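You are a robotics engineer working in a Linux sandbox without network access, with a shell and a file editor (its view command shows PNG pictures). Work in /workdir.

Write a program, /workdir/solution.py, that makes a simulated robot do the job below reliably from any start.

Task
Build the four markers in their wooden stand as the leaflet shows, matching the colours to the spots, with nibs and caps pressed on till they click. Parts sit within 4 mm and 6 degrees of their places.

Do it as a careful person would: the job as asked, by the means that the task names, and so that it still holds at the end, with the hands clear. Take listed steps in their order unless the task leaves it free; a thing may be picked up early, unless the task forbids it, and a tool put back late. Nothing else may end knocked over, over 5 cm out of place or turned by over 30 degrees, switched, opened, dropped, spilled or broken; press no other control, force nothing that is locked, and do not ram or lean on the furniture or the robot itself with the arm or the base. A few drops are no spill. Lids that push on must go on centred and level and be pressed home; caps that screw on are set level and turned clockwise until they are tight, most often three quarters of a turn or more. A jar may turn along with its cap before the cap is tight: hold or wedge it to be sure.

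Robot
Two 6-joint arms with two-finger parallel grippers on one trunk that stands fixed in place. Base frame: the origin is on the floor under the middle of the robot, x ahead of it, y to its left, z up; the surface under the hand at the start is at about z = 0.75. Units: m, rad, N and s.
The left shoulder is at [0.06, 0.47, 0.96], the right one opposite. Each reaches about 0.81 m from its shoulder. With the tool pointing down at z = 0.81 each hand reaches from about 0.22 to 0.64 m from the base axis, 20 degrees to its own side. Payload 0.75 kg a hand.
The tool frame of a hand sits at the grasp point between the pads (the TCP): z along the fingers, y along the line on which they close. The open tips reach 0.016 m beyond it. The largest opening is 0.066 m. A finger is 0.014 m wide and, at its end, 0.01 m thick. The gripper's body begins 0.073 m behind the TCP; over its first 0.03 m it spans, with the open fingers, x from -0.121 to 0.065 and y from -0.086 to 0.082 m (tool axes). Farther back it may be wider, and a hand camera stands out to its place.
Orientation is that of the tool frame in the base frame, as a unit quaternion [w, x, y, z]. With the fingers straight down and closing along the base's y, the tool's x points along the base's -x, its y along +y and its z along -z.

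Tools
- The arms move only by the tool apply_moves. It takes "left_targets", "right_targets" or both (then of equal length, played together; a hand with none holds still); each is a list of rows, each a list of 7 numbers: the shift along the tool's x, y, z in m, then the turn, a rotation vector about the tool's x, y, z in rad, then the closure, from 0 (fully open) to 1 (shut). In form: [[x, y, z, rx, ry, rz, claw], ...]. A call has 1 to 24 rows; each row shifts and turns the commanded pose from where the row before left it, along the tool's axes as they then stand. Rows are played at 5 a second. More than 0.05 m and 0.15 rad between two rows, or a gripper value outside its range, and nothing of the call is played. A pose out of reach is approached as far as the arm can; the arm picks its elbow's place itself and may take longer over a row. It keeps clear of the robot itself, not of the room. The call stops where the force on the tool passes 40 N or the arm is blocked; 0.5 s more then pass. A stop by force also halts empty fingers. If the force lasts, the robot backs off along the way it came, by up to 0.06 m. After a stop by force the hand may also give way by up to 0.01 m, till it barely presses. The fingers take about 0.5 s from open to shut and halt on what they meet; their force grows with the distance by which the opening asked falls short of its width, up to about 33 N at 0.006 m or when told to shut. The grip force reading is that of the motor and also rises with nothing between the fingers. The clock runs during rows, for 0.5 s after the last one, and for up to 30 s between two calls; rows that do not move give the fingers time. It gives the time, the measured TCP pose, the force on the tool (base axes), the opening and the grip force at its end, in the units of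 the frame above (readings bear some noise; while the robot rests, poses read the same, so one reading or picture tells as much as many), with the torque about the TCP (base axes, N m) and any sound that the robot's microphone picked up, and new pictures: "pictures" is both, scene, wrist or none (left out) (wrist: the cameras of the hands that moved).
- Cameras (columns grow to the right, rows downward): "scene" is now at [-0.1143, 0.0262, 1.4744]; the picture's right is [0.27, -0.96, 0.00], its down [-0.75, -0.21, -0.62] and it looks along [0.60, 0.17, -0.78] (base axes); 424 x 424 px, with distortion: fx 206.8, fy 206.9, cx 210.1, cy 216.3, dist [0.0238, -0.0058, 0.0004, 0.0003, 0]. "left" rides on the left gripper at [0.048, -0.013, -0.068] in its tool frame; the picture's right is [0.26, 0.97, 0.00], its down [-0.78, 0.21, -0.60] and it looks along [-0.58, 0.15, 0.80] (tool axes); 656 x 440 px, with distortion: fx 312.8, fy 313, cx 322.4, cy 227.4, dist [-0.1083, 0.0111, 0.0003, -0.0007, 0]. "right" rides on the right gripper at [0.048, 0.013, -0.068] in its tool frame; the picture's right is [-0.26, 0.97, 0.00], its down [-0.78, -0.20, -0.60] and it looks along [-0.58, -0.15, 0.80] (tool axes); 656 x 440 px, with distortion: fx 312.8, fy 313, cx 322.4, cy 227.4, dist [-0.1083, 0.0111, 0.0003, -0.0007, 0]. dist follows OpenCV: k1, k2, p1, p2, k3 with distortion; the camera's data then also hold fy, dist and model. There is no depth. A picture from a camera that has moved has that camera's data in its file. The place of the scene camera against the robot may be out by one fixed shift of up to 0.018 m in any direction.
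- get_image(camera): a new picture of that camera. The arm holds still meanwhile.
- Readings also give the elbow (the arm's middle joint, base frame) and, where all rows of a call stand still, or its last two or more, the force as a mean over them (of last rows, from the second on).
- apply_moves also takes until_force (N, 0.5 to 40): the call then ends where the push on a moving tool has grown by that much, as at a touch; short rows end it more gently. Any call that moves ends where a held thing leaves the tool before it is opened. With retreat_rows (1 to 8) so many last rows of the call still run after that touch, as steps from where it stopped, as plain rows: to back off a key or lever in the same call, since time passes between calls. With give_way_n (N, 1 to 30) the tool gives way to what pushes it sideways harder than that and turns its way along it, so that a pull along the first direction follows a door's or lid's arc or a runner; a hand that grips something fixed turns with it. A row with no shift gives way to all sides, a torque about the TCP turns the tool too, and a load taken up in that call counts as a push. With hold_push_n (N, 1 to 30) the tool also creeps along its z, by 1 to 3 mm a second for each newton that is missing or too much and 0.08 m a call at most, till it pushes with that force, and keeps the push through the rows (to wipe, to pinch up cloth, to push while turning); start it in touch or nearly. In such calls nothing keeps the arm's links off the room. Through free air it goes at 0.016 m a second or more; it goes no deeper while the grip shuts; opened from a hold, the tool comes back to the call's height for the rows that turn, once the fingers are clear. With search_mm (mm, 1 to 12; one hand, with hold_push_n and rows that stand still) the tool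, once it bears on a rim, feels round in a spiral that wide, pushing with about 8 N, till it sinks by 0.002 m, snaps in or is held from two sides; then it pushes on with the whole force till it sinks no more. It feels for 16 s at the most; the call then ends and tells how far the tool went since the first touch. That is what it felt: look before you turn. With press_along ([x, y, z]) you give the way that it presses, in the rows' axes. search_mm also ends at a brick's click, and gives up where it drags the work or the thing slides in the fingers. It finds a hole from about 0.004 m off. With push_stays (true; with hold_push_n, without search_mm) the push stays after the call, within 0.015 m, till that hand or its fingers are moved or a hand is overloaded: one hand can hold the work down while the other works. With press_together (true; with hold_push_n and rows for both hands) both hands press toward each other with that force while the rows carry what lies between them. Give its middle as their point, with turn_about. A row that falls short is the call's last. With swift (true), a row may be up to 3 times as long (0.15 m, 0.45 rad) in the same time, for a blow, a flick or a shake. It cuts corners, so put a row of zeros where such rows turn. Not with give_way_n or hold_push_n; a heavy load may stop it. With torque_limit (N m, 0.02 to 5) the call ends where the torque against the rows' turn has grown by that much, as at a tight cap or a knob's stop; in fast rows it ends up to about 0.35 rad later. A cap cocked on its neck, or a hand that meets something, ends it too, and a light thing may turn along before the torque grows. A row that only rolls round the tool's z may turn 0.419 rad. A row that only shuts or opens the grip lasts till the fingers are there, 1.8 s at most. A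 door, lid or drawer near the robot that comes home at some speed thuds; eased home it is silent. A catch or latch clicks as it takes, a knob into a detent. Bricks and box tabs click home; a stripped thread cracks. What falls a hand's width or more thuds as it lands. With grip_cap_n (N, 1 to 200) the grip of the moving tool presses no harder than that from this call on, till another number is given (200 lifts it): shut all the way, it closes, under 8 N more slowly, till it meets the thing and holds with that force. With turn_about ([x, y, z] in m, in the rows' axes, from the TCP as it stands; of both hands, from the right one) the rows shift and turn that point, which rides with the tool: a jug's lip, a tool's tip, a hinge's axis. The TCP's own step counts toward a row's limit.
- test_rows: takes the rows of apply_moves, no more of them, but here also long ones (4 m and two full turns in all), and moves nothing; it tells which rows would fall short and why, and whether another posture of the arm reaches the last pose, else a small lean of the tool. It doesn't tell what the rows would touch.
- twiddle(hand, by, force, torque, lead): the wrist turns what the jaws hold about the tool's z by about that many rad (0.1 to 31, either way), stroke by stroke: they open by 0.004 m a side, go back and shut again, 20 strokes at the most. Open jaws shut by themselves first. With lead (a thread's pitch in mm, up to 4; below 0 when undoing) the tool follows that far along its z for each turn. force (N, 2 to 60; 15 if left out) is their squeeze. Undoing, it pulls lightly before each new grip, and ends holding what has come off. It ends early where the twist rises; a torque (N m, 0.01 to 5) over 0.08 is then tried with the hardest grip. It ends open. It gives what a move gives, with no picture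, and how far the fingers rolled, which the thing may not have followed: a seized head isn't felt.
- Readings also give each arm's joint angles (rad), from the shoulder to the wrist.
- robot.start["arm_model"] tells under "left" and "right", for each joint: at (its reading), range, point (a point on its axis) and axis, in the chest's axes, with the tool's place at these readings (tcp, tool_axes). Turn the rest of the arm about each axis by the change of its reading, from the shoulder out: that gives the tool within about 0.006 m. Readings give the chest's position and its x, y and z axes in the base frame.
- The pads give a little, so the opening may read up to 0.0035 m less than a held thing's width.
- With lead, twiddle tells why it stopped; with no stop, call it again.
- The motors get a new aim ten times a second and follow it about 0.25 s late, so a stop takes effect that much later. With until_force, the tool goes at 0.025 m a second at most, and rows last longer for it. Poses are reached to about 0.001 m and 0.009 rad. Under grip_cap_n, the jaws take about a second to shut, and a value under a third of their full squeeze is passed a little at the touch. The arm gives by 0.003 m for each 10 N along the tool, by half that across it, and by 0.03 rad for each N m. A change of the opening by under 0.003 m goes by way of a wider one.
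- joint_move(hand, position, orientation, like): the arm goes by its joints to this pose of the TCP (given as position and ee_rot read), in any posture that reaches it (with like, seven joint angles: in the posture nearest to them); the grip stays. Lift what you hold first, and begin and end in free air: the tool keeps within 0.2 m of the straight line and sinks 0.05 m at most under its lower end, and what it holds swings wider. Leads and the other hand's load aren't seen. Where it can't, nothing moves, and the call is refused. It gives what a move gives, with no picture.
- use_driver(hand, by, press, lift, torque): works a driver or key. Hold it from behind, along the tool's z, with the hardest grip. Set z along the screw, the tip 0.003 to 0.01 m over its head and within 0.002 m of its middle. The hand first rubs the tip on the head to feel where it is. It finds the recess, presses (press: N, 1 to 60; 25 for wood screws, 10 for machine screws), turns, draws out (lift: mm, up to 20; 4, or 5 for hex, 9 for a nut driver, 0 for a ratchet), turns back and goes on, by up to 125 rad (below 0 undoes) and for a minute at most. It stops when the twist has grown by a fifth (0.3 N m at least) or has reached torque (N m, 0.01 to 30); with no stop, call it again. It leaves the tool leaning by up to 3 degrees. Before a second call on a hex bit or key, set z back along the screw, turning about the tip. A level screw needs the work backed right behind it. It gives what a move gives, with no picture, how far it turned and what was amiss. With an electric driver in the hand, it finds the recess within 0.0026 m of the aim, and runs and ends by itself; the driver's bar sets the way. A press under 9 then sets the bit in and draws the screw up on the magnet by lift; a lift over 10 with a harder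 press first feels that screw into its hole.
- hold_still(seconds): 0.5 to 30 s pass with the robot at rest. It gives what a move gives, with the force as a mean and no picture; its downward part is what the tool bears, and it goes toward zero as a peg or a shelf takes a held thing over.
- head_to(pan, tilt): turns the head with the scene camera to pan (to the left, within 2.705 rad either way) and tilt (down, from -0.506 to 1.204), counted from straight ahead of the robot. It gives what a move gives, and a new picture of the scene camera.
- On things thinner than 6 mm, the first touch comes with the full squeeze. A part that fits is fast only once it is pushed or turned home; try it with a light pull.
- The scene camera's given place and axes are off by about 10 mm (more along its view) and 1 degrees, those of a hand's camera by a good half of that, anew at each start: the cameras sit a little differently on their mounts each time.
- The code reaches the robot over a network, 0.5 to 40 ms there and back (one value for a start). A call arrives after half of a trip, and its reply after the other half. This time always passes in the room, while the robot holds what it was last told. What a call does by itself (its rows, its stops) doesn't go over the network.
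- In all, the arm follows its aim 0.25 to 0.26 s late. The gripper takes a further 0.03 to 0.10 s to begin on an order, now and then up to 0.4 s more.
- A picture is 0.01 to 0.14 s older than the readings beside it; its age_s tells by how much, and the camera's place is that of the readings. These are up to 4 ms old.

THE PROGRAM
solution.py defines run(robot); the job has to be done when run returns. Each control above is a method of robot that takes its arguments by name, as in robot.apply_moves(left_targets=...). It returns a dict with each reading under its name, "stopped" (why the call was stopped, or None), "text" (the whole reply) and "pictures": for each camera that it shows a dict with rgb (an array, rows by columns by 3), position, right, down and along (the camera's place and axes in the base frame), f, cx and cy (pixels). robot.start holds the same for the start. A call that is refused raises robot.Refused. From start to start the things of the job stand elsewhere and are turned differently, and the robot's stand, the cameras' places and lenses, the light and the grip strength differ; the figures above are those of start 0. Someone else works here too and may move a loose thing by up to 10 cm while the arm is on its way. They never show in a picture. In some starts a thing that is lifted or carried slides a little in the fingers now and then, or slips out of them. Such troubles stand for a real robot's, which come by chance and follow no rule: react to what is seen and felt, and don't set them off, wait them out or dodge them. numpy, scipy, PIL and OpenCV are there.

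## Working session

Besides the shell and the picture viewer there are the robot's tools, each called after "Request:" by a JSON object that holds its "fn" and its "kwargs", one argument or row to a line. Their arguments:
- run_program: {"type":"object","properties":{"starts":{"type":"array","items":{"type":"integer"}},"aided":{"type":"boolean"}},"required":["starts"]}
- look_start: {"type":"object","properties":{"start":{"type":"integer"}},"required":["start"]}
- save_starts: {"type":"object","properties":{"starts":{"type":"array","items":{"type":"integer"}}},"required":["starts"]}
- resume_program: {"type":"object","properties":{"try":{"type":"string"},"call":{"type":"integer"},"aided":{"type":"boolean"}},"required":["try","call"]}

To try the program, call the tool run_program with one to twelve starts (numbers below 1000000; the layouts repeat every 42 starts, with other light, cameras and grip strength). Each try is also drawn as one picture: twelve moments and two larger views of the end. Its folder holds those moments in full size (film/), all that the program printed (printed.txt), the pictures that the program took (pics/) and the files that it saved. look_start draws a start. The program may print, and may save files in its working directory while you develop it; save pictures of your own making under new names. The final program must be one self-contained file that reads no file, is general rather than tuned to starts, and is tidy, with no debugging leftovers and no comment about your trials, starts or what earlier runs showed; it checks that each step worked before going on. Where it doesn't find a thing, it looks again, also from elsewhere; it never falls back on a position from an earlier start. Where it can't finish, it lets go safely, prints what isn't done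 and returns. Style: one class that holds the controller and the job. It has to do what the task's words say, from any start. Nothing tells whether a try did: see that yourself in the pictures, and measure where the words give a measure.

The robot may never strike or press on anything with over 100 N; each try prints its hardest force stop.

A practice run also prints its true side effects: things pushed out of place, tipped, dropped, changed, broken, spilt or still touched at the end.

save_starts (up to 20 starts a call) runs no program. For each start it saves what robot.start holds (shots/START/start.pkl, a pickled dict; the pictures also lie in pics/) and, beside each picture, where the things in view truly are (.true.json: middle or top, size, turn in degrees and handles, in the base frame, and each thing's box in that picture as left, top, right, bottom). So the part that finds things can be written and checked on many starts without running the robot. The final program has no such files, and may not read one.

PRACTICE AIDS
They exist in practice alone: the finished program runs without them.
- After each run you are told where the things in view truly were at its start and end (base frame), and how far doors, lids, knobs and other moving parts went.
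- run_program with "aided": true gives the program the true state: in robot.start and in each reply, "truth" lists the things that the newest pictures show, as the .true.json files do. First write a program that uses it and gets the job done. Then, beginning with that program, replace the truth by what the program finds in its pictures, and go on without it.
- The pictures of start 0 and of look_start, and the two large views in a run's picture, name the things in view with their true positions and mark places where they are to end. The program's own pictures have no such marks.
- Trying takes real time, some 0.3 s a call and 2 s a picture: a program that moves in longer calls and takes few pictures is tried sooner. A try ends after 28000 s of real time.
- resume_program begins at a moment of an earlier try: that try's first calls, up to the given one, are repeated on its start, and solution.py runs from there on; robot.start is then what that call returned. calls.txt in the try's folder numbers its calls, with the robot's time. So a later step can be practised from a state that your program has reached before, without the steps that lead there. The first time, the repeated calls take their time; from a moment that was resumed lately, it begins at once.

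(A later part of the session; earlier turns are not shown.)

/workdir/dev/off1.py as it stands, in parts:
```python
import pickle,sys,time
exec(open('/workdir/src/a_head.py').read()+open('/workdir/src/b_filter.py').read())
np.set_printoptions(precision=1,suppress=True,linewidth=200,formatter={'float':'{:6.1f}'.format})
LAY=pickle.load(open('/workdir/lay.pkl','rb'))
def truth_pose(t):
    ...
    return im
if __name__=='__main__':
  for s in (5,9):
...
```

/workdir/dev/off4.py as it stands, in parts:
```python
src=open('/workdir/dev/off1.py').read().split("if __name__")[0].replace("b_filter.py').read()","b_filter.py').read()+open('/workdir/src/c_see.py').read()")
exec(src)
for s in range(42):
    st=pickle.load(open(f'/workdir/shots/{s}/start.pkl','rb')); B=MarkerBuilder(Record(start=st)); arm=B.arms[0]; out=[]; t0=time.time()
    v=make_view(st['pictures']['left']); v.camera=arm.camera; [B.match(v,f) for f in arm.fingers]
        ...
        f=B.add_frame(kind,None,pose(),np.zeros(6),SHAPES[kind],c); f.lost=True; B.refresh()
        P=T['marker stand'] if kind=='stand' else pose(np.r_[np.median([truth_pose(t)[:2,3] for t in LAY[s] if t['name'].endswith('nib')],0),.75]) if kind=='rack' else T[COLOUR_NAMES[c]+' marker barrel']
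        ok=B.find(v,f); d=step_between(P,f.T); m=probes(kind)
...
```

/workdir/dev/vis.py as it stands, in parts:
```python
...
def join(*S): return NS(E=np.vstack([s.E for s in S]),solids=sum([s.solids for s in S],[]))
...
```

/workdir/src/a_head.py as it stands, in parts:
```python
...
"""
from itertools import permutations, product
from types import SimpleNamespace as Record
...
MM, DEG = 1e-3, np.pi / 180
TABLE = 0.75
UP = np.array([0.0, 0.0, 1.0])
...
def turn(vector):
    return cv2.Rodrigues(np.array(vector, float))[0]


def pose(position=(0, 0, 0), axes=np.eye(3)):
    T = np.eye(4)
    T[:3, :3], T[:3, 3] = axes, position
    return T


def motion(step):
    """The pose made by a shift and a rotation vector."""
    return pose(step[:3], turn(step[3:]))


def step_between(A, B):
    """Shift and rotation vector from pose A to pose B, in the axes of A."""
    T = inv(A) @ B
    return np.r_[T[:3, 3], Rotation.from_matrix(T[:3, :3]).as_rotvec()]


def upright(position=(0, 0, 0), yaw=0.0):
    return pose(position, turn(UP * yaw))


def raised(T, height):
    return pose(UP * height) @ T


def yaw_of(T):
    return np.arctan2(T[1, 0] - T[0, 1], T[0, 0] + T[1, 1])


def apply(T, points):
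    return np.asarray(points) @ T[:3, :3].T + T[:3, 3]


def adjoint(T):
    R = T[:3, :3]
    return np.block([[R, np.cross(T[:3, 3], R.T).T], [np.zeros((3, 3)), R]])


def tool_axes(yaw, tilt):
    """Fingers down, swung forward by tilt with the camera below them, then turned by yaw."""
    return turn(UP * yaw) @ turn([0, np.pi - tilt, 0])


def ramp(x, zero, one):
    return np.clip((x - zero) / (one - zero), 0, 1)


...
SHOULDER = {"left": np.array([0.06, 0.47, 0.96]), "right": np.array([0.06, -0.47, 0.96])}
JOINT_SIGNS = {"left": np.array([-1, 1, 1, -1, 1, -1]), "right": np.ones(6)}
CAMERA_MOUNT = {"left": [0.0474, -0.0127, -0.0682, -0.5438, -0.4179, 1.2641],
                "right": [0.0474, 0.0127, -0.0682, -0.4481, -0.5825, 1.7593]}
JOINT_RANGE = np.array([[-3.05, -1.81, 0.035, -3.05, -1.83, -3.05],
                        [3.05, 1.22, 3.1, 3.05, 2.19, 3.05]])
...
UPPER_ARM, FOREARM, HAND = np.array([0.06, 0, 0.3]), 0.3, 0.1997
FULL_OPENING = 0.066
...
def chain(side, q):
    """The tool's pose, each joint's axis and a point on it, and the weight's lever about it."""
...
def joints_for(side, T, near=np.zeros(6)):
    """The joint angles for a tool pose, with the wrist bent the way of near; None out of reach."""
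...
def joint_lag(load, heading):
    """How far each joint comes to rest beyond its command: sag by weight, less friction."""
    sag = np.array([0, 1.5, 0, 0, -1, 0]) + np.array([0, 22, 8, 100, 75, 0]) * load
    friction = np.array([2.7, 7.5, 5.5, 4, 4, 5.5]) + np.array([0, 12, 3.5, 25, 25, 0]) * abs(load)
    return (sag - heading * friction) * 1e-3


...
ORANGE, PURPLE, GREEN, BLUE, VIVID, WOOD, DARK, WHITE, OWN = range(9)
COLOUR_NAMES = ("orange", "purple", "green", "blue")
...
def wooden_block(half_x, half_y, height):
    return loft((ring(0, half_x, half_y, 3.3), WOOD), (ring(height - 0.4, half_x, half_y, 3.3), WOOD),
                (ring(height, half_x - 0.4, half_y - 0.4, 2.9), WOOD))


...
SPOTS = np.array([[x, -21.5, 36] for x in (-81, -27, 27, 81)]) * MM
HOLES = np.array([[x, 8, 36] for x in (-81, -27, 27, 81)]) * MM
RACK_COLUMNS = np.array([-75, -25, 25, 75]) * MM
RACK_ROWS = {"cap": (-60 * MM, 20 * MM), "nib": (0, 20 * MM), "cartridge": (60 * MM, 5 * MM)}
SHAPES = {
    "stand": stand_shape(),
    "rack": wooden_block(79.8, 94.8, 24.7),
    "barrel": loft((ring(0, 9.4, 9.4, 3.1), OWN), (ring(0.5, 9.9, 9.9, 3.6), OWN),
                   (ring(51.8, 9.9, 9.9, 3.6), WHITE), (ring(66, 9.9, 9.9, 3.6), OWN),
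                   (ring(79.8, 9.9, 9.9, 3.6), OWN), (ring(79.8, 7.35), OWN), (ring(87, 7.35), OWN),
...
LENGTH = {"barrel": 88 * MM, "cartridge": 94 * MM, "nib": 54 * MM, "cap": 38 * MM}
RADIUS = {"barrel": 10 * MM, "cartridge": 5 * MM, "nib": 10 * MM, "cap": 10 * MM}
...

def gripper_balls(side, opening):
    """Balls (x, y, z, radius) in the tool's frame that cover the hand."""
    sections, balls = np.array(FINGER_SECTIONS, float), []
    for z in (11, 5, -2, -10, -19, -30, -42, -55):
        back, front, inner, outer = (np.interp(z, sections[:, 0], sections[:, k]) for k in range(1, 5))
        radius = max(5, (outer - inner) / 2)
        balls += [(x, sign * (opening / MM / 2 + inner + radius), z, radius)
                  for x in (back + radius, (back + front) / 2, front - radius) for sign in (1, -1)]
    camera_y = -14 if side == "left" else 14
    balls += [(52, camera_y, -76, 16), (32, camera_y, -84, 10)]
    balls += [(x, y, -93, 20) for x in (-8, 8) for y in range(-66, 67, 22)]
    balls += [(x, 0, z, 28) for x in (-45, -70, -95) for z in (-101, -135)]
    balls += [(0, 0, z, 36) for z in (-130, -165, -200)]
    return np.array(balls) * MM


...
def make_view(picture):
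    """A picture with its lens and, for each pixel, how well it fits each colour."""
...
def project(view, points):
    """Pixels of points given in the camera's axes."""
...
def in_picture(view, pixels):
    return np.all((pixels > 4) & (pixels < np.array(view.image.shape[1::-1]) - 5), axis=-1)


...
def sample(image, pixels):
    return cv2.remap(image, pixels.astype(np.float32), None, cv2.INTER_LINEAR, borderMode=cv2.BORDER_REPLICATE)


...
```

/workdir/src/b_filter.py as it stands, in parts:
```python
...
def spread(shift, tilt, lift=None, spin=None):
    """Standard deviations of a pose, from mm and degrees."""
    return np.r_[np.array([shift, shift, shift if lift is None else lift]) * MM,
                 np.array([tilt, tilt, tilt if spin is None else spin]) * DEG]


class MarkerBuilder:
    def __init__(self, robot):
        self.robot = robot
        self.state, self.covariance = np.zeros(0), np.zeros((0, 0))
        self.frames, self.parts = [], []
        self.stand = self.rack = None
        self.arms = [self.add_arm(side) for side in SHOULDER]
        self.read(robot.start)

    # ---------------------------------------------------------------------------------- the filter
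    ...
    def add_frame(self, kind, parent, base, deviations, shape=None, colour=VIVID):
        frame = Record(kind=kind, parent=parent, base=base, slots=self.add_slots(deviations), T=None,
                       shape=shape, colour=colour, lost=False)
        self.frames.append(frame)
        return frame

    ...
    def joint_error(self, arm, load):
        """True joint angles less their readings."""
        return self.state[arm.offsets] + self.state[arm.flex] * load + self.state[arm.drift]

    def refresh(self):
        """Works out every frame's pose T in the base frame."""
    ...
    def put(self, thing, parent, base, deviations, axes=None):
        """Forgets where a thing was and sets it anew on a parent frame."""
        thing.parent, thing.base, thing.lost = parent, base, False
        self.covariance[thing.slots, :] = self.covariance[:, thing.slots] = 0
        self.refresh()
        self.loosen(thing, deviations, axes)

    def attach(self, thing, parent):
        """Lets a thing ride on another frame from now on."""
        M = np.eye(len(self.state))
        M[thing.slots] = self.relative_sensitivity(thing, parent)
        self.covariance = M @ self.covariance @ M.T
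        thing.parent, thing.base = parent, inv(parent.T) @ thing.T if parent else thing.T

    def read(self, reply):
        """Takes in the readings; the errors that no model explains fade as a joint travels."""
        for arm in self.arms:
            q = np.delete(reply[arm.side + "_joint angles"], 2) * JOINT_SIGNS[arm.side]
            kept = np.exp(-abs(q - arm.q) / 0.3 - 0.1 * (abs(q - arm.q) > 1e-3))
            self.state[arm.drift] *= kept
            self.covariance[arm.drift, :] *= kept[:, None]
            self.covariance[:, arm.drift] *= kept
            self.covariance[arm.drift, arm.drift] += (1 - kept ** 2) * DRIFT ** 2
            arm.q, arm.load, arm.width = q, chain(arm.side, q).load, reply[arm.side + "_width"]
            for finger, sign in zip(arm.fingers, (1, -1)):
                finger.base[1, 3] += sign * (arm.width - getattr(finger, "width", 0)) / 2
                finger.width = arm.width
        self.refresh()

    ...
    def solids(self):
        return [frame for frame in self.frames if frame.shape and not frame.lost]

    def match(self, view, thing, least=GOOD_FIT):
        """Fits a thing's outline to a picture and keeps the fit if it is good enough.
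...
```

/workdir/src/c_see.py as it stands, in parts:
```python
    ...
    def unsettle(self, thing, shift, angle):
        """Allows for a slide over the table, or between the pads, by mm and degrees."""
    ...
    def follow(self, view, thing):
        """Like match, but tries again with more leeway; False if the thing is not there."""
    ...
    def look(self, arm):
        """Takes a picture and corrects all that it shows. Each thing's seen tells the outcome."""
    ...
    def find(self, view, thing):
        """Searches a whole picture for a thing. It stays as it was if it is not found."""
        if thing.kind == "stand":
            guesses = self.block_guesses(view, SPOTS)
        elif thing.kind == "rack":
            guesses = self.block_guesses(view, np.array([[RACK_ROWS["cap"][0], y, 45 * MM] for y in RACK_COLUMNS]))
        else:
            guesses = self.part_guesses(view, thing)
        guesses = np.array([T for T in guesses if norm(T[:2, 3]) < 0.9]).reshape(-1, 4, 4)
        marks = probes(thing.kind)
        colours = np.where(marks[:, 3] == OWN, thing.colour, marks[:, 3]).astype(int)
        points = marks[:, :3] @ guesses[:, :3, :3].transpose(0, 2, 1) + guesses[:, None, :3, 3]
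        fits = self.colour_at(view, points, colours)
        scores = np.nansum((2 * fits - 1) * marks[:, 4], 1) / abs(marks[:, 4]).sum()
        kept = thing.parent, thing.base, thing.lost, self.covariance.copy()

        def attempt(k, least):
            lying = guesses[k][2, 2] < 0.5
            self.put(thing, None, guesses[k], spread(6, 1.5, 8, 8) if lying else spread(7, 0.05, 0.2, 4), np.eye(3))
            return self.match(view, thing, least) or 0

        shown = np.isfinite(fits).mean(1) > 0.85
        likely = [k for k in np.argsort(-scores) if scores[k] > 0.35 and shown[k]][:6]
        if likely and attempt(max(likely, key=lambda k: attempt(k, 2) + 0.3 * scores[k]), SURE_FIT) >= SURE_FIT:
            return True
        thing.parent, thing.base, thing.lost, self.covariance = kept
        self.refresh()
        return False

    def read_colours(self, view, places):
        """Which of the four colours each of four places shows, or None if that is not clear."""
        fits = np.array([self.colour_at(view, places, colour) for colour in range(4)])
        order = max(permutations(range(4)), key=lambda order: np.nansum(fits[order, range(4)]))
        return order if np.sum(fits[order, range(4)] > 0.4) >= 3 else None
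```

```bash
cd /workdir/src && python - <<'E'
s=open('b_filter.py').read()
a=s.index("    def attach("); b=s.index("    def read(")
s=s[:a]+s[b:]
s=s.replace("shape=shape, colour=colour, lost=False)","shape=shape, colour=colour, lost=False, seen=None)")
s=s.replace("self.stand = self.rack = None\n","self.stand = self.rack = self.tray = self.hole_colours = None\n")
open('b_filter.py','w').write(s)
s=open('c_see.py').read()
s=s.replace("scores[k] > 0.35","scores[k] > 0.5")
s=s.replace("guesses = np.array([T for T in guesses if norm(T[:2, 3]) < 0.9])","guesses = np.array([T for T in guesses if T[0, 3] < self.back_of_bench()])")
open('c_see.py','w').write(s)
s=open('a_head.py').read()
s=s.replace("from itertools import","from functools import cache\nfrom itertools import").replace("def gripper_balls","@cache\ndef gripper_balls")
open('a_head.py','w').write(s)
E
cat > d_move.py <<'E'
    # -------------------------------------------------------------------------------------- moving

    def reading_for(self, arm, T, near):
        """The joint readings at which the tool truly has the pose T."""
        q = joints_for(arm.side, T, near)
        if q is None:
            raise Setback(f"the {arm.side} arm cannot reach there")
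        return q - self.joint_error(arm, chain(arm.side, q).load)

    def command_for(self, arm, q):
        """The command that brings the joints to rest at q, coming the way of their heading."""
        return q - joint_lag(chain(arm.side, q).load, arm.heading) - np.where(arm.heading > 0, *arm.trim)

    def play(self, arm, commands, **options):
        """Plays joint commands as rows. Returns the last reply."""
        rows, closure = [], 1 - arm.opening / FULL_OPENING
        for command in commands:
            whole = step_between(chain(arm.side, arm.command).T, chain(arm.side, command).T)
            count = int(max(norm(whole[:3]) / 0.04, norm(whole[3:]) / 0.12)) + 1
            poses = [chain(arm.side, q).T for q in np.linspace(arm.command, command, count + 1)]
            rows += [[*step_between(A, B).tolist(), closure] for A, B in zip(poses, poses[1:])]
            arm.command = command
        for first in range(0, len(rows), 24):
            reply = self.robot.apply_moves(**{arm.side + "_targets": rows[first:first + 24]}, **options)
            self.read(reply)
            if reply["stopped"]:
                arm.command = self.command_for(arm, arm.q)
                break
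        return reply

    def set_opening(self, arm, opening):
        arm.opening = min(opening, FULL_OPENING)
        return self.play(arm, [arm.command] * 2)

    def drive(self, arm, goal, pace=15 * MM, free=True, **options):
        """Moves the tool straight to goal, pace at a row. In free air it learns from its miss."""
        start, q, command, commands = arm.T, arm.q, arm.command, []
        step, moved = step_between(start, goal), np.zeros(6, bool)
        count = int(max(norm(step[:3]), norm(step[3:]) / 5) / pace) + 1
        for share in np.arange(1, count + 1) / count:
            aim = self.reading_for(arm, start @ motion(step * share), q)
            moves = abs(aim - q) > 1.1e-3
            turning = moves & (np.sign(aim - q) != arm.heading)
            arm.heading = np.where(moves, np.sign(aim - q), arm.heading)
            if turning.any():
                command = np.where(turning, self.command_for(arm, q), command)
                commands.append(command)
            q, moved = np.where(moves, aim, q), moved | moves
            command = np.where(moves, self.command_for(arm, q), command)
            commands.append(command)
        reply = self.play(arm, commands + [command] * 2, **options)
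        if free and not reply["stopped"]:
            arm.trim += 0.75 * (arm.q - q) * moved * np.where([arm.heading > 0, arm.heading < 0], 1, 0.4)
        return reply

    def settle(self, arm, goal, point=np.zeros(3), within=0.8 * MM):
        """Drives to goal until a point of the tool is there."""
        for _ in range(4):
            miss = apply(arm.T, point) - apply(goal, point)
            if norm(miss * [1, 1, 0.5]) < within and norm(step_between(arm.T, goal)[3:]) < 0.7 * DEG:
                break
            self.drive(arm, goal)

    def swing(self, arm, q):
        """Moves by the joints to the readings q."""
        arm.heading = np.where(q > arm.q, 1, -1)
        arm.trim[:] = 0
        arm.command = self.command_for(arm, q)
        T = chain(arm.side, arm.command).T
        reply = self.robot.joint_move(
            hand=arm.side, position=T[:3, 3].tolist(),
            orientation=np.roll(Rotation.from_matrix(T[:3, :3]).as_quat(), 1).tolist(),
            like=np.insert(arm.command * JOINT_SIGNS[arm.side], 2, 0).tolist())
        self.read(reply)
        return reply

    def above(self, arm, T, level):
        """T lifted to a level and drawn in toward the shoulder as far as the reach requires."""
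        T = raised(T, max(level - T[2, 3], 0))
        for _ in range(40):
            q = joints_for(arm.side, T)
            if q is not None and q[2] > 0.55:
                break
            inward = (SHOULDER[arm.side] - T[:3, 3] + HAND * T[:3, 2]) * [1, 1, 0]
            T = pose(inward * 5 * MM / norm(inward)) @ T
        return T

    def travel(self, arm, goal):
        """Brings the tool to goal by the lowest way that leads over everything."""
        for level in np.arange(0.88, 1.2, 0.03):
            start, end = self.above(arm, arm.T, level), self.above(arm, goal, level)
            way = np.linspace(joints_for(arm.side, start, arm.q), joints_for(arm.side, end), 13)
            if all(self.clearance(arm, chain(arm.side, q), arm.opening, laden=True) > 22 * MM for q in way):
                break
        else:
            raise Setback("no free way")
        if norm(step_between(arm.T, start)[:3]) > 4 * MM:
            self.drive(arm, start, 25 * MM)
        self.swing(arm, self.reading_for(arm, end, way[-1]))
        if norm(step_between(end, goal)[:3]) > 4 * MM:
            self.drive(arm, goal, 20 * MM)

    def use(self, arm):
        """Parks the other arm at its own side."""
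        other = self.arms[arm is self.arms[0]]
        outward = np.sign(SHOULDER[other.side][1])
        parked = pose([0.3, 0.62 * outward, 1.1], tool_axes(0.5 * outward, 0))
        if other.T[1, 3] * outward < 0.55:
            self.travel(other, parked)

    # ------------------------------------------------------------------------------------ planning

    def back_of_bench(self):
        """How far ahead the bench is known to be free of the leaflet."""
        if self.rack is None or self.rack.lost:
            return 0.8
        return self.rack.T[0, 3] + 0.125

    def clearance(self, arm, links, opening, ignore=(), laden=False):
        """The least gap between the arm in a posture and the things of the room."""
        balls = gripper_balls(arm.side, round(opening, 3))
        centres, radii = apply(links.T, balls[:, :3]), balls[:, 3]
        centres = np.vstack([centres, np.linspace(links.points[3], links.points[2], 6)])
        radii = np.r_[radii, [0.04] * 6]
        if laden and arm.held:
            axis = np.outer(np.linspace(RADIUS[arm.held.kind], LENGTH[arm.held.kind], 6), UP)
            centres = np.vstack([centres, apply(links.T @ arm.held.base, axis)])
            radii = np.r_[radii, [RADIUS[arm.held.kind]] * 6]
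        x, z = centres[:, 0], centres[:, 2]
        gaps = np.minimum(z - TABLE + 3 * MM, np.maximum(self.back_of_bench() + 0.2 * (z - TABLE) - x, z - 1.01))
        for thing in self.solids():
            if thing.parent in self.arms or any(thing is other for other in ignore):
                continue
            local = (centres - thing.T[:3, 3]) @ thing.T[:3, :3]
            close = norm(local - thing.shape.middle, axis=1) < thing.shape.radius + radii + 0.03
            if close.any():
                gap = np.min([(local[close] @ walls[:, :3].T - walls[:, 3]).max(1) for walls in thing.shape.solids], 0)
                gaps[close] = np.minimum(gaps[close], gap + (3 * MM if thing.kind in ("rack", "tray") else 0))
        return (gaps - radii).min()

    def merit(self, arm, T, opening, lift, ignore=()):
        """How well the arm can work at the pose T and up to lift above it; unfit below zero."""
        postures = [joints_for(arm.side, raised(T, height)) for height in (0, lift)]
        if any(q is None for q in postures) or postures[0][4] * postures[1][4] < 0:
            return -np.inf
        Q = np.array(postures)
        links = chain(arm.side, Q[0])
        elbow, wrist = Q[:, 2].min(), abs(Q[:, 4]).min()
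        margin = min((elbow - 0.5) / 0.25, (wrist - 0.15) / 0.25, (Q - JOINT_RANGE[0]).min() / 0.15 - 0.5,
                     (JOINT_RANGE[1] - Q).min() / 0.15 - 0.5,
                     (norm((links.points[3] - links.points[0])[:2]) - 0.14) / 0.05, 1)
        if margin > 0:
            margin = min(margin, (self.clearance(arm, links, opening, ignore) - 2 * MM) / (6 * MM))
        return margin - 0.08 * abs(Q[0, 3]) - 0.15 * ramp(elbow, 1.3, 0.5) if margin > 0 else -np.inf

    def spins(self, part, T):
        """The turns about its axis at which the hand may hold a part that has the pose T."""
        if T[2, 2] > 0.5:
            return np.arange(0, 360, 90 if part.kind == "barrel" else 15) * DEG
        spin = np.arctan2(-T[2, 1], -T[2, 0])
        return [np.round(spin / (90 * DEG)) * 90 * DEG if part.kind == "barrel" else spin]

    def plan_move(self, part, seat, arms):
        """The best hand, grip and turns for taking a part from where it is to the pose seat."""
        plans, width = [], 2 * RADIUS[part.kind]
        lying = part.T[2, 2] < 0.5
        for arm, (tilt, height, depth, cost) in product(arms, GRIPS[part.kind, lying]):
            grip = pose(height * MM * UP, tool_axes(0, tilt * DEG)) @ pose([-2 * MM, 0, -depth * MM])
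            lift = LIFT[part.kind] if not lying else 30 * MM
            taking = max((self.merit(arm, part.T @ upright(yaw=spin) @ grip, width + play, lift, [part])
                          - (play < 12 * MM) * 0.2, spin, width + play)
                         for spin in self.spins(part, part.T) for play in (10 * MM, 16 * MM))
            if taking[0] == -np.inf:
                continue
            setting = max((self.merit(arm, raised(seat.T, drop) @ upright(yaw=spin) @ grip, width + 8 * MM,
                                      seat.entry + 12 * MM - drop, [part]) - 8 * drop, spin, drop)
                          for spin in self.spins(part, seat.T) for drop in np.array(DROPS[part.kind]) * MM)
            if setting[0] > -np.inf:
                plans.append(Record(merit=taking[0] + setting[0] - cost, arm=arm, opening=taking[2], lift=lift,
                                    grip=upright(yaw=taking[1]) @ grip, drop=setting[2],
                                    facing=yaw_of(seat.T) + setting[1], tilt=tilt, height=height))
        return max(plans, key=lambda plan: plan.merit, default=None)

E
python - <<'E'
s=open('b_filter.py').read()
s=s.replace('''class MarkerBuilder:
''','''# Ways to hold a standing or a lying part: tilt of the fingers against its axis in degrees, height
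# on the part and distance beyond the TCP in mm, and how much less good that is than the best way.
GRIPS = {
    ("barrel", True): [(tilt, height, 8, (tilt - 60) / 100 + (height - 46) / 100)
                       for tilt in (60, 70, 80, 90) for height in (46, 60)],
    ("barrel", False): [(tilt, 68, 2, abs(tilt - 30) / 100) for tilt in (15, 30, 45, 60)],
    ("cartridge", True): [(tilt, 60, 13, (tilt - 60) / 100) for tilt in (60, 75, 90)],
    ("cartridge", False): [(tilt, height, 2, abs(tilt - 25) / 60 + (84 - height) / 100)
                           for tilt in (15, 25, 35, 45, 55) for height in (68, 84)],
    ("nib", True): [(tilt, 17, 8, (tilt - 60) / 100) for tilt in (60, 75, 90)],
    ("nib", False): [(tilt, 23, 2, abs(tilt - 25) / 60) for tilt in (15, 25, 35, 45, 55)],
    ("cap", True): [(tilt, 22, 8, (tilt - 60) / 100) for tilt in (60, 75, 90)],
    ("cap", False): [(tilt, 25, 2, abs(tilt - 25) / 60) for tilt in (15, 25, 35, 45, 55)],
}
DROPS = {"barrel": (2, 10, 20), "cartridge": (16, 24, 32, 44), "nib": (0,), "cap": (0,)}
LIFT = {"barrel": 45 * MM, "cartridge": 30 * MM, "nib": 25 * MM, "cap": 25 * MM}
# Height of each part's lower end in a finished marker, and of the first thing that it can meet.
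SEATS = {"barrel": (0, 36 * MM), "cartridge": (3 * MM, 88 * MM), "nib": (80 * MM, 97 * MM),
         "cap": (105.7 * MM, 134 * MM)}


class Setback(Exception):
    """A step that did not work out."""


class MarkerBuilder:
''')
open('b_filter.py','w').write(s)
E
cat > e_job.py <<'E'
    # ------------------------------------------------------------------------------------- the job

    def view_from_above(self, arm, target, yaw=0.0, tilt=0.0, height=0.27):
        """Looks at a point of the table through the open fingers."""
        axes = tool_axes(yaw, tilt)
        sight = axes @ [-0.36, -CAMERA_MOUNT[arm.side][1] * 9, 0.92]
        place = np.r_[target[:2], TABLE] + sight * height / sight[2]
        self.travel(arm, self.above(arm, pose(place, axes), 0))
        self.play(arm, [arm.command] * 2)
        return self.look(arm)

    def add_part(self, kind, colour, parent=None, base=np.eye(4), deviations=np.zeros(6)):
        part = self.add_frame(kind, parent, base, deviations, SHAPES[kind], colour)
        part.lost, part.home = parent is None, None
        self.parts.append(part)
        self.refresh()
        return part

    def discover(self, view):
        """Searches a picture for whatever of the kit is still unknown."""
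        for block in (self.stand, self.rack):
            if block.lost:
                self.find(view, block)
        if not self.stand.lost and self.hole_colours is None:
            self.hole_colours = self.read_colours(view, apply(self.stand.T, SPOTS + MM * UP))
        if not self.rack.lost and len(self.parts) == 4:
            colours = {kind: self.read_colours(view, apply(self.rack.T, [[x, y, z + 0.8 * LENGTH[kind]]
                                                                         for y in RACK_COLUMNS]))
                       for kind, (x, z) in RACK_ROWS.items()} | {"nib": [DARK] * 4}
            if all(colours.values()):
                for kind, (x, z) in RACK_ROWS.items():
                    for y, colour in zip(RACK_COLUMNS, colours[kind]):
                        self.add_part(kind, colour, self.rack, pose([x, y, z]), spread(0.4, 0.8, 0.1, 0))
        if not self.stand.lost:
            for part in self.parts:
                if part.lost:
                    self.find(view, part)

    def kit_known(self):
        return self.hole_colours and len(self.parts) == 16 and not any(part.lost for part in self.parts)

    def survey(self):
        """Finds the kit, and learns the errors of both arms from several views of it."""
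        self.stand, self.rack = (self.add_frame(kind, None, pose(), np.zeros(6), SHAPES[kind])
                                 for kind in ("stand", "rack"))
        self.stand.lost = self.rack.lost = True
        for colour in range(4):
            self.add_part("barrel", colour)
        left, right = self.arms
        for arm in self.arms:
            arm.command = arm.q
            self.swing(arm, joints_for(arm.side, raised(arm.T, max(1.1 - arm.T[2, 3], 0))))
        for x in (0.42, 0.34, 0.5, 0.38, 0.46):
            for arm, ys in ((right, (-0.13,)), (left, (0.12, 0.36))):
                self.use(arm)
                for y in ys:
                    view = self.view_from_above(arm, [x, y], height=0.3)
                    for finger in arm.fingers:
                        finger.seen = finger.seen or self.follow(view, finger)
                    self.discover(view)
            if self.kit_known():
                break
        else:
            raise Setback("the kit was not found")
        for arm, thing in ((right, self.rack), (left, self.stand)):
            self.use(arm)
            bearing = np.arctan2(*(thing.T[:3, 3] - SHOULDER[arm.side])[1::-1])
            for swerve, tilt in ((35, 20), (-35, 20), (0, -10)):
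                self.view_from_above(arm, thing.T[:3, 3], bearing + swerve * DEG, tilt * DEG, 0.21)
        barrels = np.array([apply(part.T, part.shape.middle) for part in self.parts[:4]])
        self.tray = self.add_frame("tray", None, pose([*barrels[:, :2].mean(0), TABLE]), np.zeros(6),
                                   wooden_block(55, np.ptp(barrels[:, 1]) / 2 / MM + 35, 15))
        self.refresh()

    def seat_of(self, kind, hole):
        """Where a part belongs: the frame that bears it, its pose there, and its way in."""
        low, high = SEATS[kind]
        if kind == "barrel":
            parent, base = self.stand, pose(HOLES[hole] * [1, 1, 0])
        else:
            parent, base = self.barrel_of(hole), pose(low * UP)
        return Record(parent=parent, base=base, T=parent.T @ base, entry=high - low)

    def barrel_of(self, hole):
        return self.parts[self.hole_colours[hole]]

    def pick(self, part, plan):
        arm = plan.arm
        self.use(arm)
        if arm.opening < FULL_OPENING:
            self.set_opening(arm, FULL_OPENING)
        top = max(apply(part.T, [0 * UP, LENGTH[part.kind] * UP])[:, 2]) + RADIUS[part.kind] * (part.T[2, 2] < 0.5)
        over = top + 35 * MM - (part.T @ plan.grip)[2, 3]
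        self.travel(arm, self.above(arm, raised(part.T @ plan.grip, over), 0))
        arm.opening = plan.opening
        self.drive(arm, self.above(arm, raised(part.T @ plan.grip, over - 10 * MM), 0))
        self.look(arm)
        if not part.seen:
            raise Setback("the part is not where it was")
        self.drive(arm, raised(part.T @ plan.grip, 12 * MM))
        self.look(arm)
        self.drive(arm, part.T @ plan.grip, 6 * MM)
        self.settle(arm, part.T @ plan.grip)
        self.set_opening(arm, 0)
        if not -4 * MM < arm.width - 2 * RADIUS[part.kind] < 2 * MM:
            raise Setback("the fingers did not close on the part")
        self.take_hold(arm, part)
        self.drive(arm, raised(arm.T, plan.lift), 6 * MM)
        self.look(arm)

    def take_hold(self, arm, part):
        """The pads centre the part between them and turn it flat against themselves."""
        T = inv(arm.T) @ part.T
        axis = T[:3, 2] * [1, 0, 1] / norm(T[:3, 2] * [1, 0, 1])
        across = np.array([0.0, 1.0, 0.0])
        held = pose(T[:3, 3] * [1, 0, 1], np.c_[np.cross(across, axis), across, axis])
        arm.held = part
        pivot = pose(-(axis @ held[:3, 3]) * UP)
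        self.put(part, arm, held, np.zeros(6))
        M = adjoint(pivot)
        self.covariance[np.ix_(part.slots, part.slots)] = M @ np.diag(
            np.array([0.7 * MM, 0.3 * MM, 0.7 * MM, 0.7 * DEG, 1.2 * DEG, 0.5 * DEG]) ** 2) @ M.T

    def tool_over(self, arm, seat, facing, height):
        """The tool's pose that holds its part at a height over a seat, facing about that way."""
        part, T = arm.held, seat.parent.T @ seat.base
        forward = inv(part.base)[:3, :3] @ [-1, 0, 1]
        spin = facing - yaw_of(T) - np.arctan2(forward[1], forward[0])
        if part.kind == "barrel":
            spin = np.round(spin / (90 * DEG)) * 90 * DEG
        return T @ upright(height * UP, spin) @ inv(part.base)

    def height_over(self, part, seat):
        return (inv(seat.parent.T @ seat.base) @ part.T)[2, 3]

    def insert(self, part, seat, plan):
        arm = plan.arm

        def goal(height):
            return self.tool_over(arm, seat, plan.facing, height)

        self.travel(arm, self.above(arm, goal(seat.entry + 25 * MM), 0))
        self.unsettle(part, 0.5, 0.7)
        self.drive(arm, goal(seat.entry + 12 * MM))
        self.look(arm)
        self.drive(arm, goal(seat.entry + 4 * MM), 5 * MM)
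        self.look(arm)
        self.settle(arm, goal(seat.entry + 3 * MM), part.base[:3, 3], 0.6 * MM)
        self.drive(arm, goal(seat.entry - 7 * MM), 3 * MM, free=False)
        if self.height_over(part, seat) > seat.entry - 4 * MM:
            raise Setback("the part did not go in")
        self.drive(arm, goal(plan.drop + (3 * MM if plan.drop == 0 else 0)), 5 * MM, free=False)
        if plan.drop == 0:
            self.press(arm, goal)
        self.set_opening(arm, 2 * RADIUS[part.kind] + 10 * MM)
        arm.held = None
        spin = yaw_of(inv(seat.parent.T) @ part.T)
        self.put(part, seat.parent, seat.base @ upright(yaw=np.round(spin / (90 * DEG)) * 90 * DEG),
                 spread(0.4, 1, 2, 1) if part.kind == "barrel" else spread(0.2, 0.3, 3, 0))
        self.unsettle(self.stand, 1, 0.5)
        self.drive(arm, self.above(arm, raised(arm.T, max(LENGTH[part.kind] - plan.height * MM - plan.drop, 0) + 28 * MM), 0), 10 * MM)
        self.look(arm)

    def press(self, arm, goal):
        pass

    def build(self, kinds=("barrel", "cartridge", "nib", "cap")):
        for kind in kinds:
            holes = list(range(4))
            while holes:
                options = []
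                for hole in holes:
                    for part in self.parts:
                        if part.kind == kind and part.home is None and part.colour in (DARK, self.hole_colours[hole]):
                            plan = self.plan_move(part, self.seat_of(kind, hole), self.arms)
                            if plan:
                                options.append((plan, part, hole))
                if not options:
                    raise Setback("no plan")
                plan, part, hole = max(options, key=lambda option: option[0].merit)
                self.pick(part, plan)
                self.insert(part, self.seat_of(kind, hole), plan)
                part.home = hole
                holes.remove(hole)


def run(robot):
    builder = MarkerBuilder(robot)
    builder.survey()
    builder.build()
E
cat > /workdir/dev/mk.sh <<'E'
#!/bin/bash
# mk.sh [dev tail files]
cd /workdir/src; cat a_head.py b_filter.py c_see.py d_move.py e_job.py > /workdir/solution.py
for f in "$@"; do cat /workdir/dev/$f >> /workdir/solution.py; done
python -c "import ast;ast.parse(open('/workdir/solution.py').read())"
E
chmod +x /workdir/dev/mk.sh; /workdir/dev/mk.sh
cat > /workdir/dev/plan1.py <<'E'
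import pickle,sys,time
exec(''.join(open('/workdir/src/'+f).read() for f in('a_head.py','b_filter.py','c_see.py','d_move.py','e_job.py')))
LAY=pickle.load(open('/workdir/lay.pkl','rb'))
def truth_pose(t):
    R=turn(UP*t['yaw']*DEG)
    if t['name'].endswith('barrel') and t['tilt']>45: R=R@turn([-np.pi/2,0,0])
    return pose(np.array(t['centre'])-R[:,2]*t['size'][2]/2,R)
def world(s):
    B=MarkerBuilder(Record(start=pickle.load(open(f'/workdir/shots/{s}/start.pkl','rb')))); T={t['name']:truth_pose(t) for t in LAY[s]}
    B.stand=B.add_frame('stand',None,T['marker stand'],np.zeros(6),SHAPES['stand'])
    nb=np.array([truth_pose(t)[:2,3] for t in LAY[s] if t['name'].endswith('nib')]); B.rack=B.add_frame('rack',None,pose([nb[0,0],nb[:,1].min()+.075,.75]),np.zeros(6),SHAPES['rack'])
    for c in range(4): B.add_part('barrel',c,None,T[COLOUR_NAMES[c]+' marker barrel']).lost=False
    for kind,cols in dict(cap=(0,1,2,3),nib=[DARK]*4,cartridge=(1,3,0,2)).items():
        for y,c in zip(RACK_COLUMNS,cols): B.add_part(kind,c,B.rack,pose([RACK_ROWS[kind][0],y,RACK_ROWS[kind][1]]))
    B.hole_colours=(0,1,2,3)
    barrels=np.array([apply(p.T,p.shape.middle) for p in B.parts[:4]])
    B.tray=B.add_frame("tray",None,pose([*barrels[:,:2].mean(0),TABLE]),np.zeros(6),wooden_block(55,np.ptp(barrels[:,1])/2/MM+35,15)); B.refresh()
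    return B
if __name__=='__main__':
  for s in map(int,sys.argv[1:]):
    B=world(s); out=[]; t0=time.time()
    for kind in("barrel","cartridge","nib","cap"):
        holes=list(range(4)); out.append('|')
        while holes:
            O=[]
            for hole in holes:
                cand=[p for p in B.parts if p.kind==kind and p.home is None and p.colour in(DARK,hole)]
                for part in cand[-1:]+(cand[:1] if len(cand)>1 else []):
                    O.append((B.plan_move(part,B.seat_of(kind,hole),B.arms),part,hole))
            plan,part,hole=max(O,key=lambda o:o[0].merit if o[0] else -9)
            out.append('%s%d:%3.1f'%(plan.arm.side[0],plan.tilt,plan.merit) if plan else '  ---  ')
            seat=B.seat_of(kind,hole); B.put(part,seat.parent,seat.base,np.zeros(6)); part.home=hole; holes.remove(hole)
    print('%2d'%s,' '.join(out),'%.0fs'%(time.time()-t0),flush=True)
E
cd /workdir/dev; export OMP_NUM_THREADS=1 OPENBLAS_NUM_THREADS=1; (python plan1.py $(seq 0 2 41) > /tmp/p0 2>&1 & python plan1.py $(seq 1 2 41) > /tmp/p1 2>&1; wait); sort -n /tmp/p0 /tmp/p1
```

```text
Still running in the background as job /tmp/bash_jobs.1000/61278e1a5999 (pid 2463).
```

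```bash
sort -n /tmp/p0 /tmp/p1; kill -- -$(cat /tmp/bash_jobs.1000/61278e1a5999/pid)
```

```text
 0 | l90:0.5 l80:0.1   ---     ---   | l25:1.6 l45:1.3 r55:1.1 r55:0.9 | l25:1.3 r45:1.1 r45:1.1 l25:1.0 | l25:2.0 l25:1.9 l35:1.7 r55:1.0 27s
 1 | l90:0.7 l90:0.7 l90:0.6   ---   | l25:1.8 l25:1.8 l25:1.7 l45:1.0 | l25:1.4 l25:1.4 l25:1.4   ---   | l25:2.0 l25:2.0 l25:1.9 l35:1.0 54s
 2 | l90:0.4   ---   l90:0.9   ---   | l25:1.6 r45:1.3 l45:1.3 r55:0.9 | l25:1.3 r45:1.2 l35:1.0 r55:1.0 | l25:2.0 l25:1.9 l35:1.7   ---   26s
 3 | l90:0.9 l90:0.9 l90:0.5 l80:0.5 | r25:1.8 r25:1.8 r35:1.5 r55:1.1 | r25:1.4 r25:1.4 l25:1.3 l45:0.6 | r25:2.0 r25:1.9 r35:1.7   ---   36s
 4 | l80:1.1 l90:0.9 l90:0.6 l90:0.9 | r25:1.8 l25:1.7 r25:1.7 l45:1.0 | r25:1.4 l25:1.3 r25:1.3 l25:1.3 | l25:2.0 r25:2.0 l25:1.9 r25:1.9 41s
 5 | l80:1.3 l80:1.0 l90:0.6 l90:0.8 | r25:1.8 l25:1.7 r25:1.7 l55:1.0 | r25:1.4 l25:1.4 r25:1.3 l25:1.3 | l25:2.0 r25:2.0 l25:1.9 r25:1.9 46s
 6 | l90:0.8   ---     ---     ---   | r45:1.3 r55:0.7 r55:-0.2   ---   | r45:1.1 r45:0.7 l45:0.4   ---   | l25:1.8 l45:1.3   ---     ---   21s
 7 | l90:0.5   ---     ---     ---   | r25:1.7 r25:1.7 r25:1.7 r25:1.6 | r25:1.3 r25:1.3 r25:1.3 r35:1.3 | l25:2.0 r25:1.9 l25:1.9 r25:1.8 41s
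 8 | l80:1.2 l80:0.7 l90:0.9   ---   | l25:1.8 l25:1.7 l35:1.5 r45:1.3 | l25:1.4 l25:1.4 l25:1.3 r55:0.9 | l25:2.0 l25:2.0 l25:1.9 l35:1.7 45s
 9 | l80:1.2 l90:0.9 l80:0.7 l90:0.8 | l25:1.8 l25:1.7 l35:1.5 r35:1.4 | l25:1.4 l25:1.3 r25:1.3 l25:1.3 | l25:2.0 l25:2.0 l25:1.9 r25:1.9 44s
10 | l80:1.3 l80:1.0 l90:0.9 l80:0.4 | r25:1.8 r25:1.8 r25:1.7 r35:1.5 | r25:1.4 r25:1.4 r25:1.3 r35:1.2 | l25:2.0 r25:2.0 r25:2.0 r25:1.9 43s
11 | l80:1.2 l90:0.8   ---     ---   | r25:1.8 l25:1.7 r25:1.7 r35:1.5 | r25:1.4 l25:1.3 r25:1.3 r35:1.0 | l25:2.0 r25:1.9 r25:1.9 l35:1.7 41s
12 | l90:0.9 l90:0.9 l80:0.8   ---   | r25:1.6 r35:1.6 l35:1.5 r55:0.9 | r35:1.3 r35:1.3 l25:1.2 r35:1.2 | l25:2.0 r25:1.9 r25:1.7 l35:1.2 34s
13 | l90:0.9   ---     ---     ---   | l35:1.5 l45:1.3 r45:1.3 r45:1.2 | l25:1.3 r45:1.2 r35:1.2 r45:1.2 | l25:1.9 l35:1.8 r45:1.6 l35:1.3 31s
14 | l90:0.9 l90:0.9 l90:-0.5 l90:0.9 | l25:1.6 l45:1.3 r45:1.3   ---   | l25:1.3 r45:1.2 l35:1.0 l35:0.4 | l25:2.0 l25:1.9 l35:1.7 l45:0.9 24s
15 | l80:0.9 l90:0.7 l90:0.2 l90:-0.1 | l25:1.8 l25:1.8 l25:1.7 l35:1.5 | l25:1.4 l25:1.4 l25:1.3 l25:1.3 | l25:2.0 l25:2.0 l25:1.9 l25:1.9 50s
16 | l80:1.3 l80:1.2 l90:0.6 l80:0.1 | r25:1.8 l25:1.7 r35:1.5 l45:1.0 | r25:1.4 l25:1.4 l25:1.3 r25:1.3 | l25:2.0 r25:2.0 l25:1.9 r35:1.7 40s
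17 | l90:-0.5   ---     ---     ---   | r25:1.7 r25:1.7 r35:1.5 r35:1.5 | r25:1.3 r25:1.3 r35:1.3 r35:1.3 | r25:1.9 l25:1.8 r35:1.7 r25:1.4 36s
18 | l80:1.1 l90:0.8 l90:0.8   ---   | l25:1.8 l25:1.7 r35:1.5 l55:1.0 | l25:1.4 l25:1.3 l25:1.3 r35:1.2 | l25:2.0 l25:2.0 l25:2.0 l35:1.7 45s
19 | l90:0.9 l80:0.8 l90:0.9 l80:0.6 | r25:1.8 r25:1.8 r25:1.7 l35:1.5 | r25:1.4 r25:1.4 l25:1.3 r25:1.3 | l25:2.0 r25:1.9 r25:1.9 r35:1.2 86s
20 | l90:-0.3   ---     ---     ---   | r35:1.5 r35:1.5 r45:1.3 r45:1.1 | r35:1.3 r35:1.3 r35:1.2   ---   | r35:1.7 r45:1.5 r35:1.2 r45:1.0 37s
21 | l80:1.1 l90:0.8 l90:0.8   ---   | l25:1.7 r25:1.7 r35:1.5 l55:1.0 | l25:1.4 r25:1.3 l25:1.3 r35:1.2 | l25:2.0 l25:2.0 r25:1.9 l35:1.7 51s
22 | l90:0.8   ---     ---     ---   | l25:1.6 l45:1.3 l55:0.7 r55:0.3 | l25:1.3 l25:1.0 l35:0.3   ---   | l25:2.0 l25:1.9 l35:1.7   ---   56s
23 | l80:0.6 l90:0.8 l90:0.3 l90:0.9 | r25:1.8 r25:1.7 r35:1.5 r45:1.3 | r25:1.4 r25:1.4 r25:1.3   ---   | r25:2.0 r25:2.0 r35:1.7 l35:0.6 63s
24 | l80:0.4 l90:-0.1 l90:-0.6   ---   | r45:1.3 r45:1.3 r55:1.0 r55:-0.2 | r35:1.2 r45:1.2 r55:0.9 l45:0.5 | l35:1.7 r45:1.5 r45:1.4 r55:0.7 33s
26 | l90:0.7   ---     ---     ---   | r35:1.5 r45:1.3 r45:1.3 r55:0.8 | r35:1.2 r35:1.2 r45:1.1 r55:0.9 | r35:1.7 r45:1.4 r35:1.2 r55:0.9 30s
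28 | l90:0.9 l90:0.9 l90:0.7   ---   | r25:1.8 r25:1.7 r35:1.5 r55:1.0 | r25:1.4 r25:1.3 r35:1.2 l35:1.0 | r25:2.0 l25:1.9 r25:1.9 r35:1.5 64s
```

```bash
cd /workdir && cat > /tmp/z.py <<'E'
import cv2,numpy as np,pickle,sys
sys.path.insert(0,'/workdir/dev')
from plan1 import *
L=pickle.load(open('runs/010_start9/log.pkl','rb')); ims=[]
for e in L:
    if e['tag']!='grip': continue
    m=e['m']; pic=m['pictures']['right']; v=make_view(pic); q={h:np.delete(m[h+'_joint angles'],2)*JOINT_SIGNS[h] for h in SHOULDER}
    TL=chain('left',q['left']+np.array([13.1,5,-1.1,-43,18.4,-78.8])*1e-3).T
    C=chain('right',q['right']+np.array([-3.5,8.5,-1.9,-7.6,30.2,-54])*1e-3).T@motion(CAMERA_MOUNT['right'])@motion(np.array([3.9,1.6,2.5,-14.4,-2.8,-.4])*1e-3)
    im=(np.clip(v.image,0,1)**.55*255).astype(np.uint8)
    for b in gripper_balls('left',.03):
        P=apply(inv(C)@TL,b[:3]); uv=project(v,P); cv2.circle(im,tuple(int(x) for x in uv),int(313*b[3]/norm(P)),(255,0,0),1)
    ims.append(im[90:,130:560])
cv2.imwrite('/tmp/m.png',np.hstack(ims)[...,::-1])
E
python /tmp/z.py
```

```text
(no output)
```

View /tmp/m.png

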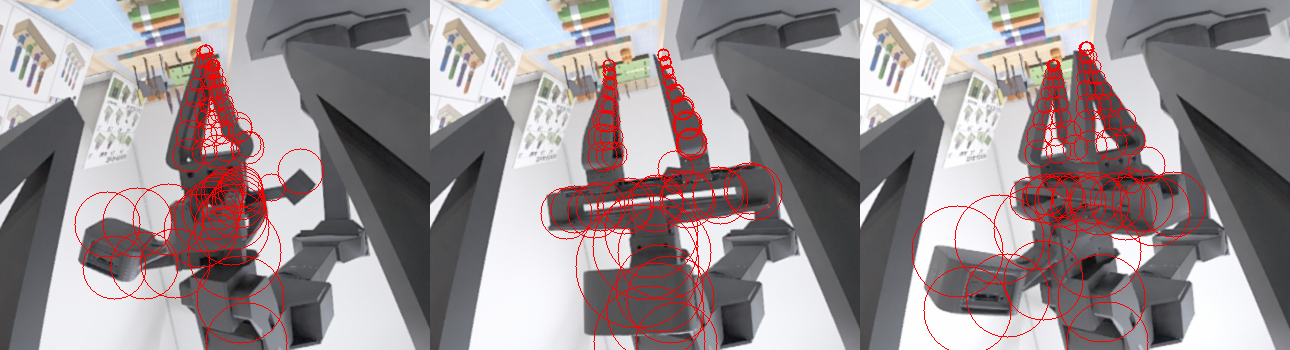

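```bash
cd /workdir/dev && cat > leaf.py <<'E'
from plan1 import *
ims=[]
for s in (0,2,7,13,17,20,21,29,33,40):
    B=world(s); st=pickle.load(open(f'/workdir/shots/{s}/start.pkl','rb')); arm=B.arms[0]
    v=make_view(st['pictures']['left']); v.camera=arm.camera; [B.match(v,f) for f in arm.fingers]
    for rep in range(2): [B.match(v,f) for f in [B.stand,B.rack]+B.parts[:4]]
    x0=B.rack.T[0,3]; g=np.mgrid[x0+.3:x0-.2:-.002,.6:-.4:-.002]; P=np.stack([g[0],g[1],0*g[0]+.75],-1)
    uv=project(v,apply(inv(arm.camera.T),P)); im=sample(v.image,uv)*in_picture(v,uv)[...,None]
    sv=make_view(st['pictures']['scene']); p=st['pictures']['scene']; C=pose(p['position'],np.c_[p['right'],p['down'],p['along']])
    bg=sample(sv.image,project(sv,apply(inv(C),P))); m=(im.max(2)<.25)[...,None]; im=np.where(m,bg*.8,im)
    im=(im*255).astype(np.uint8); im[int((.3-.125)/.002),::3]=[255,0,0]; im[50,::6]=[255,0,0]; cv2.putText(im,'%d x0=%.2f'%(s,x0),(3,240),0,.5,(255,255,0),1); ims.append(im[:,:400])
cv2.imwrite('/tmp/m.png',np.vstack([np.hstack(ims[k:k+3]) for k in(0,3,6)])[...,::-1])
E
python leaf.py
```

```text
(no output)
```

View /tmp/m.png

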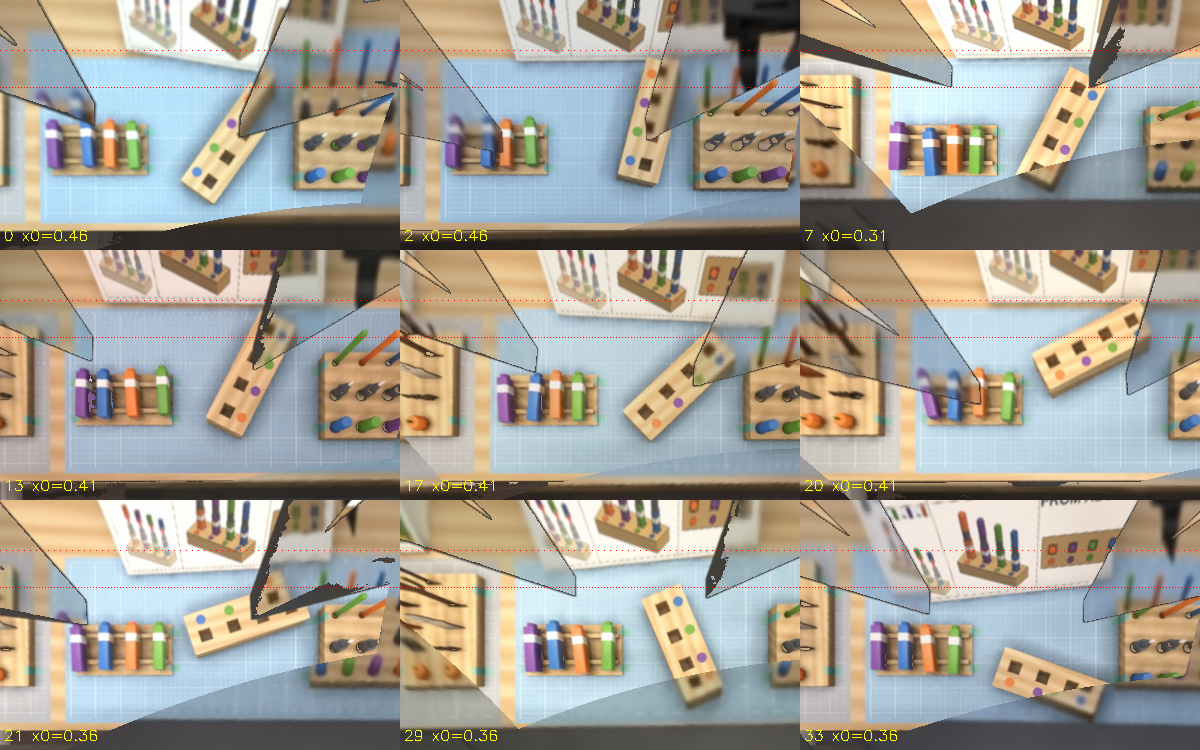

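```bash
cd /workdir/dev && cat > leaf2.py <<'E'
from plan1 import *
from scipy.optimize import minimize
ims=[]
for s in (5,9):
    B=world(s); B.frames.remove(B.tray); L=pickle.load(open(f'/workdir/runs/009_start{s}/log.pkl','rb')); V=[]
    for rep in range(2):
      V=[]
      for e in L:
        if e['tag']!='pic': continue
        B.read(e['m']); h,pic=list(e['m']['pictures'].items())[0]; arm=[a for a in B.arms if a.side==h][0]
        v=make_view(pic); v.camera=arm.camera; B.unsettle(B.stand,.3,.1); [B.match(v,f) for f in (B.stand,B.rack)]; v.eye=arm.camera.T.copy()
        hsv=cv2.cvtColor(v.image,cv2.COLOR_RGB2HSV); v.ev=np.where(hsv[...,2]<.3,0,np.where(hsv[...,1]<.1,1,-1)).astype(np.float32); V.append(v)
    def board(x): return upright([x[0],x[1],.75],x[2])@motion([0,0,0,0,x[3],0])
    def tex(x,V,g):
        P=apply(board(x),g); out=[]
        for v in V:
            Pc=apply(inv(v.eye),P); uv=project(v,Pc); im=sample(v.image,uv); ok=in_picture(v,uv)&(Pc[...,2]>.5*norm(Pc[...,:2],axis=-1))&(im.max(2)>.3)
            out.append(np.where(ok[...,None],im,np.nan))
        return np.array(out)
    def grid(a,b,st): g=np.mgrid[b:a:-st,.27:-.27:-st] if a<0 else np.mgrid[b:a:-st,.15:-.15:-st]; return np.stack([0*g[0],g[1],g[0]],-1)
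    x=np.array([B.rack.T[0,3]+.14,B.stand.T[1,3],0,.25]); import warnings; warnings.simplefilter('ignore')
    def cost(y,st):
        t=tex([y[0],x[1],y[1],y[2]],V,grid(.02,.2,.004)); t=t/np.nanmedian(t.reshape(len(V),-1,3),1)[:,None,None]; return np.nanmean(abs(t-np.nanmedian(t,0)))
    y=min(([x[0]+d,a,l] for d in np.arange(-.06,.07,.015) for a in(-.1,-.05,0,.05,.1) for l in(.15,.3)),key=lambda y:cost(y,0))
    y=minimize(cost,y,args=(0,),method='Nelder-Mead',options=dict(maxfev=120,initial_simplex=np.array(y)+np.r_[np.zeros((1,3)),np.diag([.008,.03,.06])])).x
    print(s,'x0',B.rack.T[0,3],y); im=np.nan_to_num(np.nanmedian(tex([y[0],x[1],y[1],y[2]],V,grid(-.03,.36,.001)),0))
    im[::50,::4]=[1,0,0]; im[::4,::50]=[1,0,0]; ims.append(im)
cv2.imwrite('/tmp/m.png',np.hstack(ims)[...,::-1]*255)
E
time python leaf2.py
```

```text
5 x0 0.36 [0.48962053 0.03568713 0.52794413]
9 x0 0.36 [0.53368342 0.05082171 0.55072775][ WARN:0@99.598] global loadsave.cpp:1063 imwrite_ Unsupported depth image for selected encoder is fallbacked to CV_8U.

real	1m40.259s
user	1m24.041s
sys	0m15.240s
```

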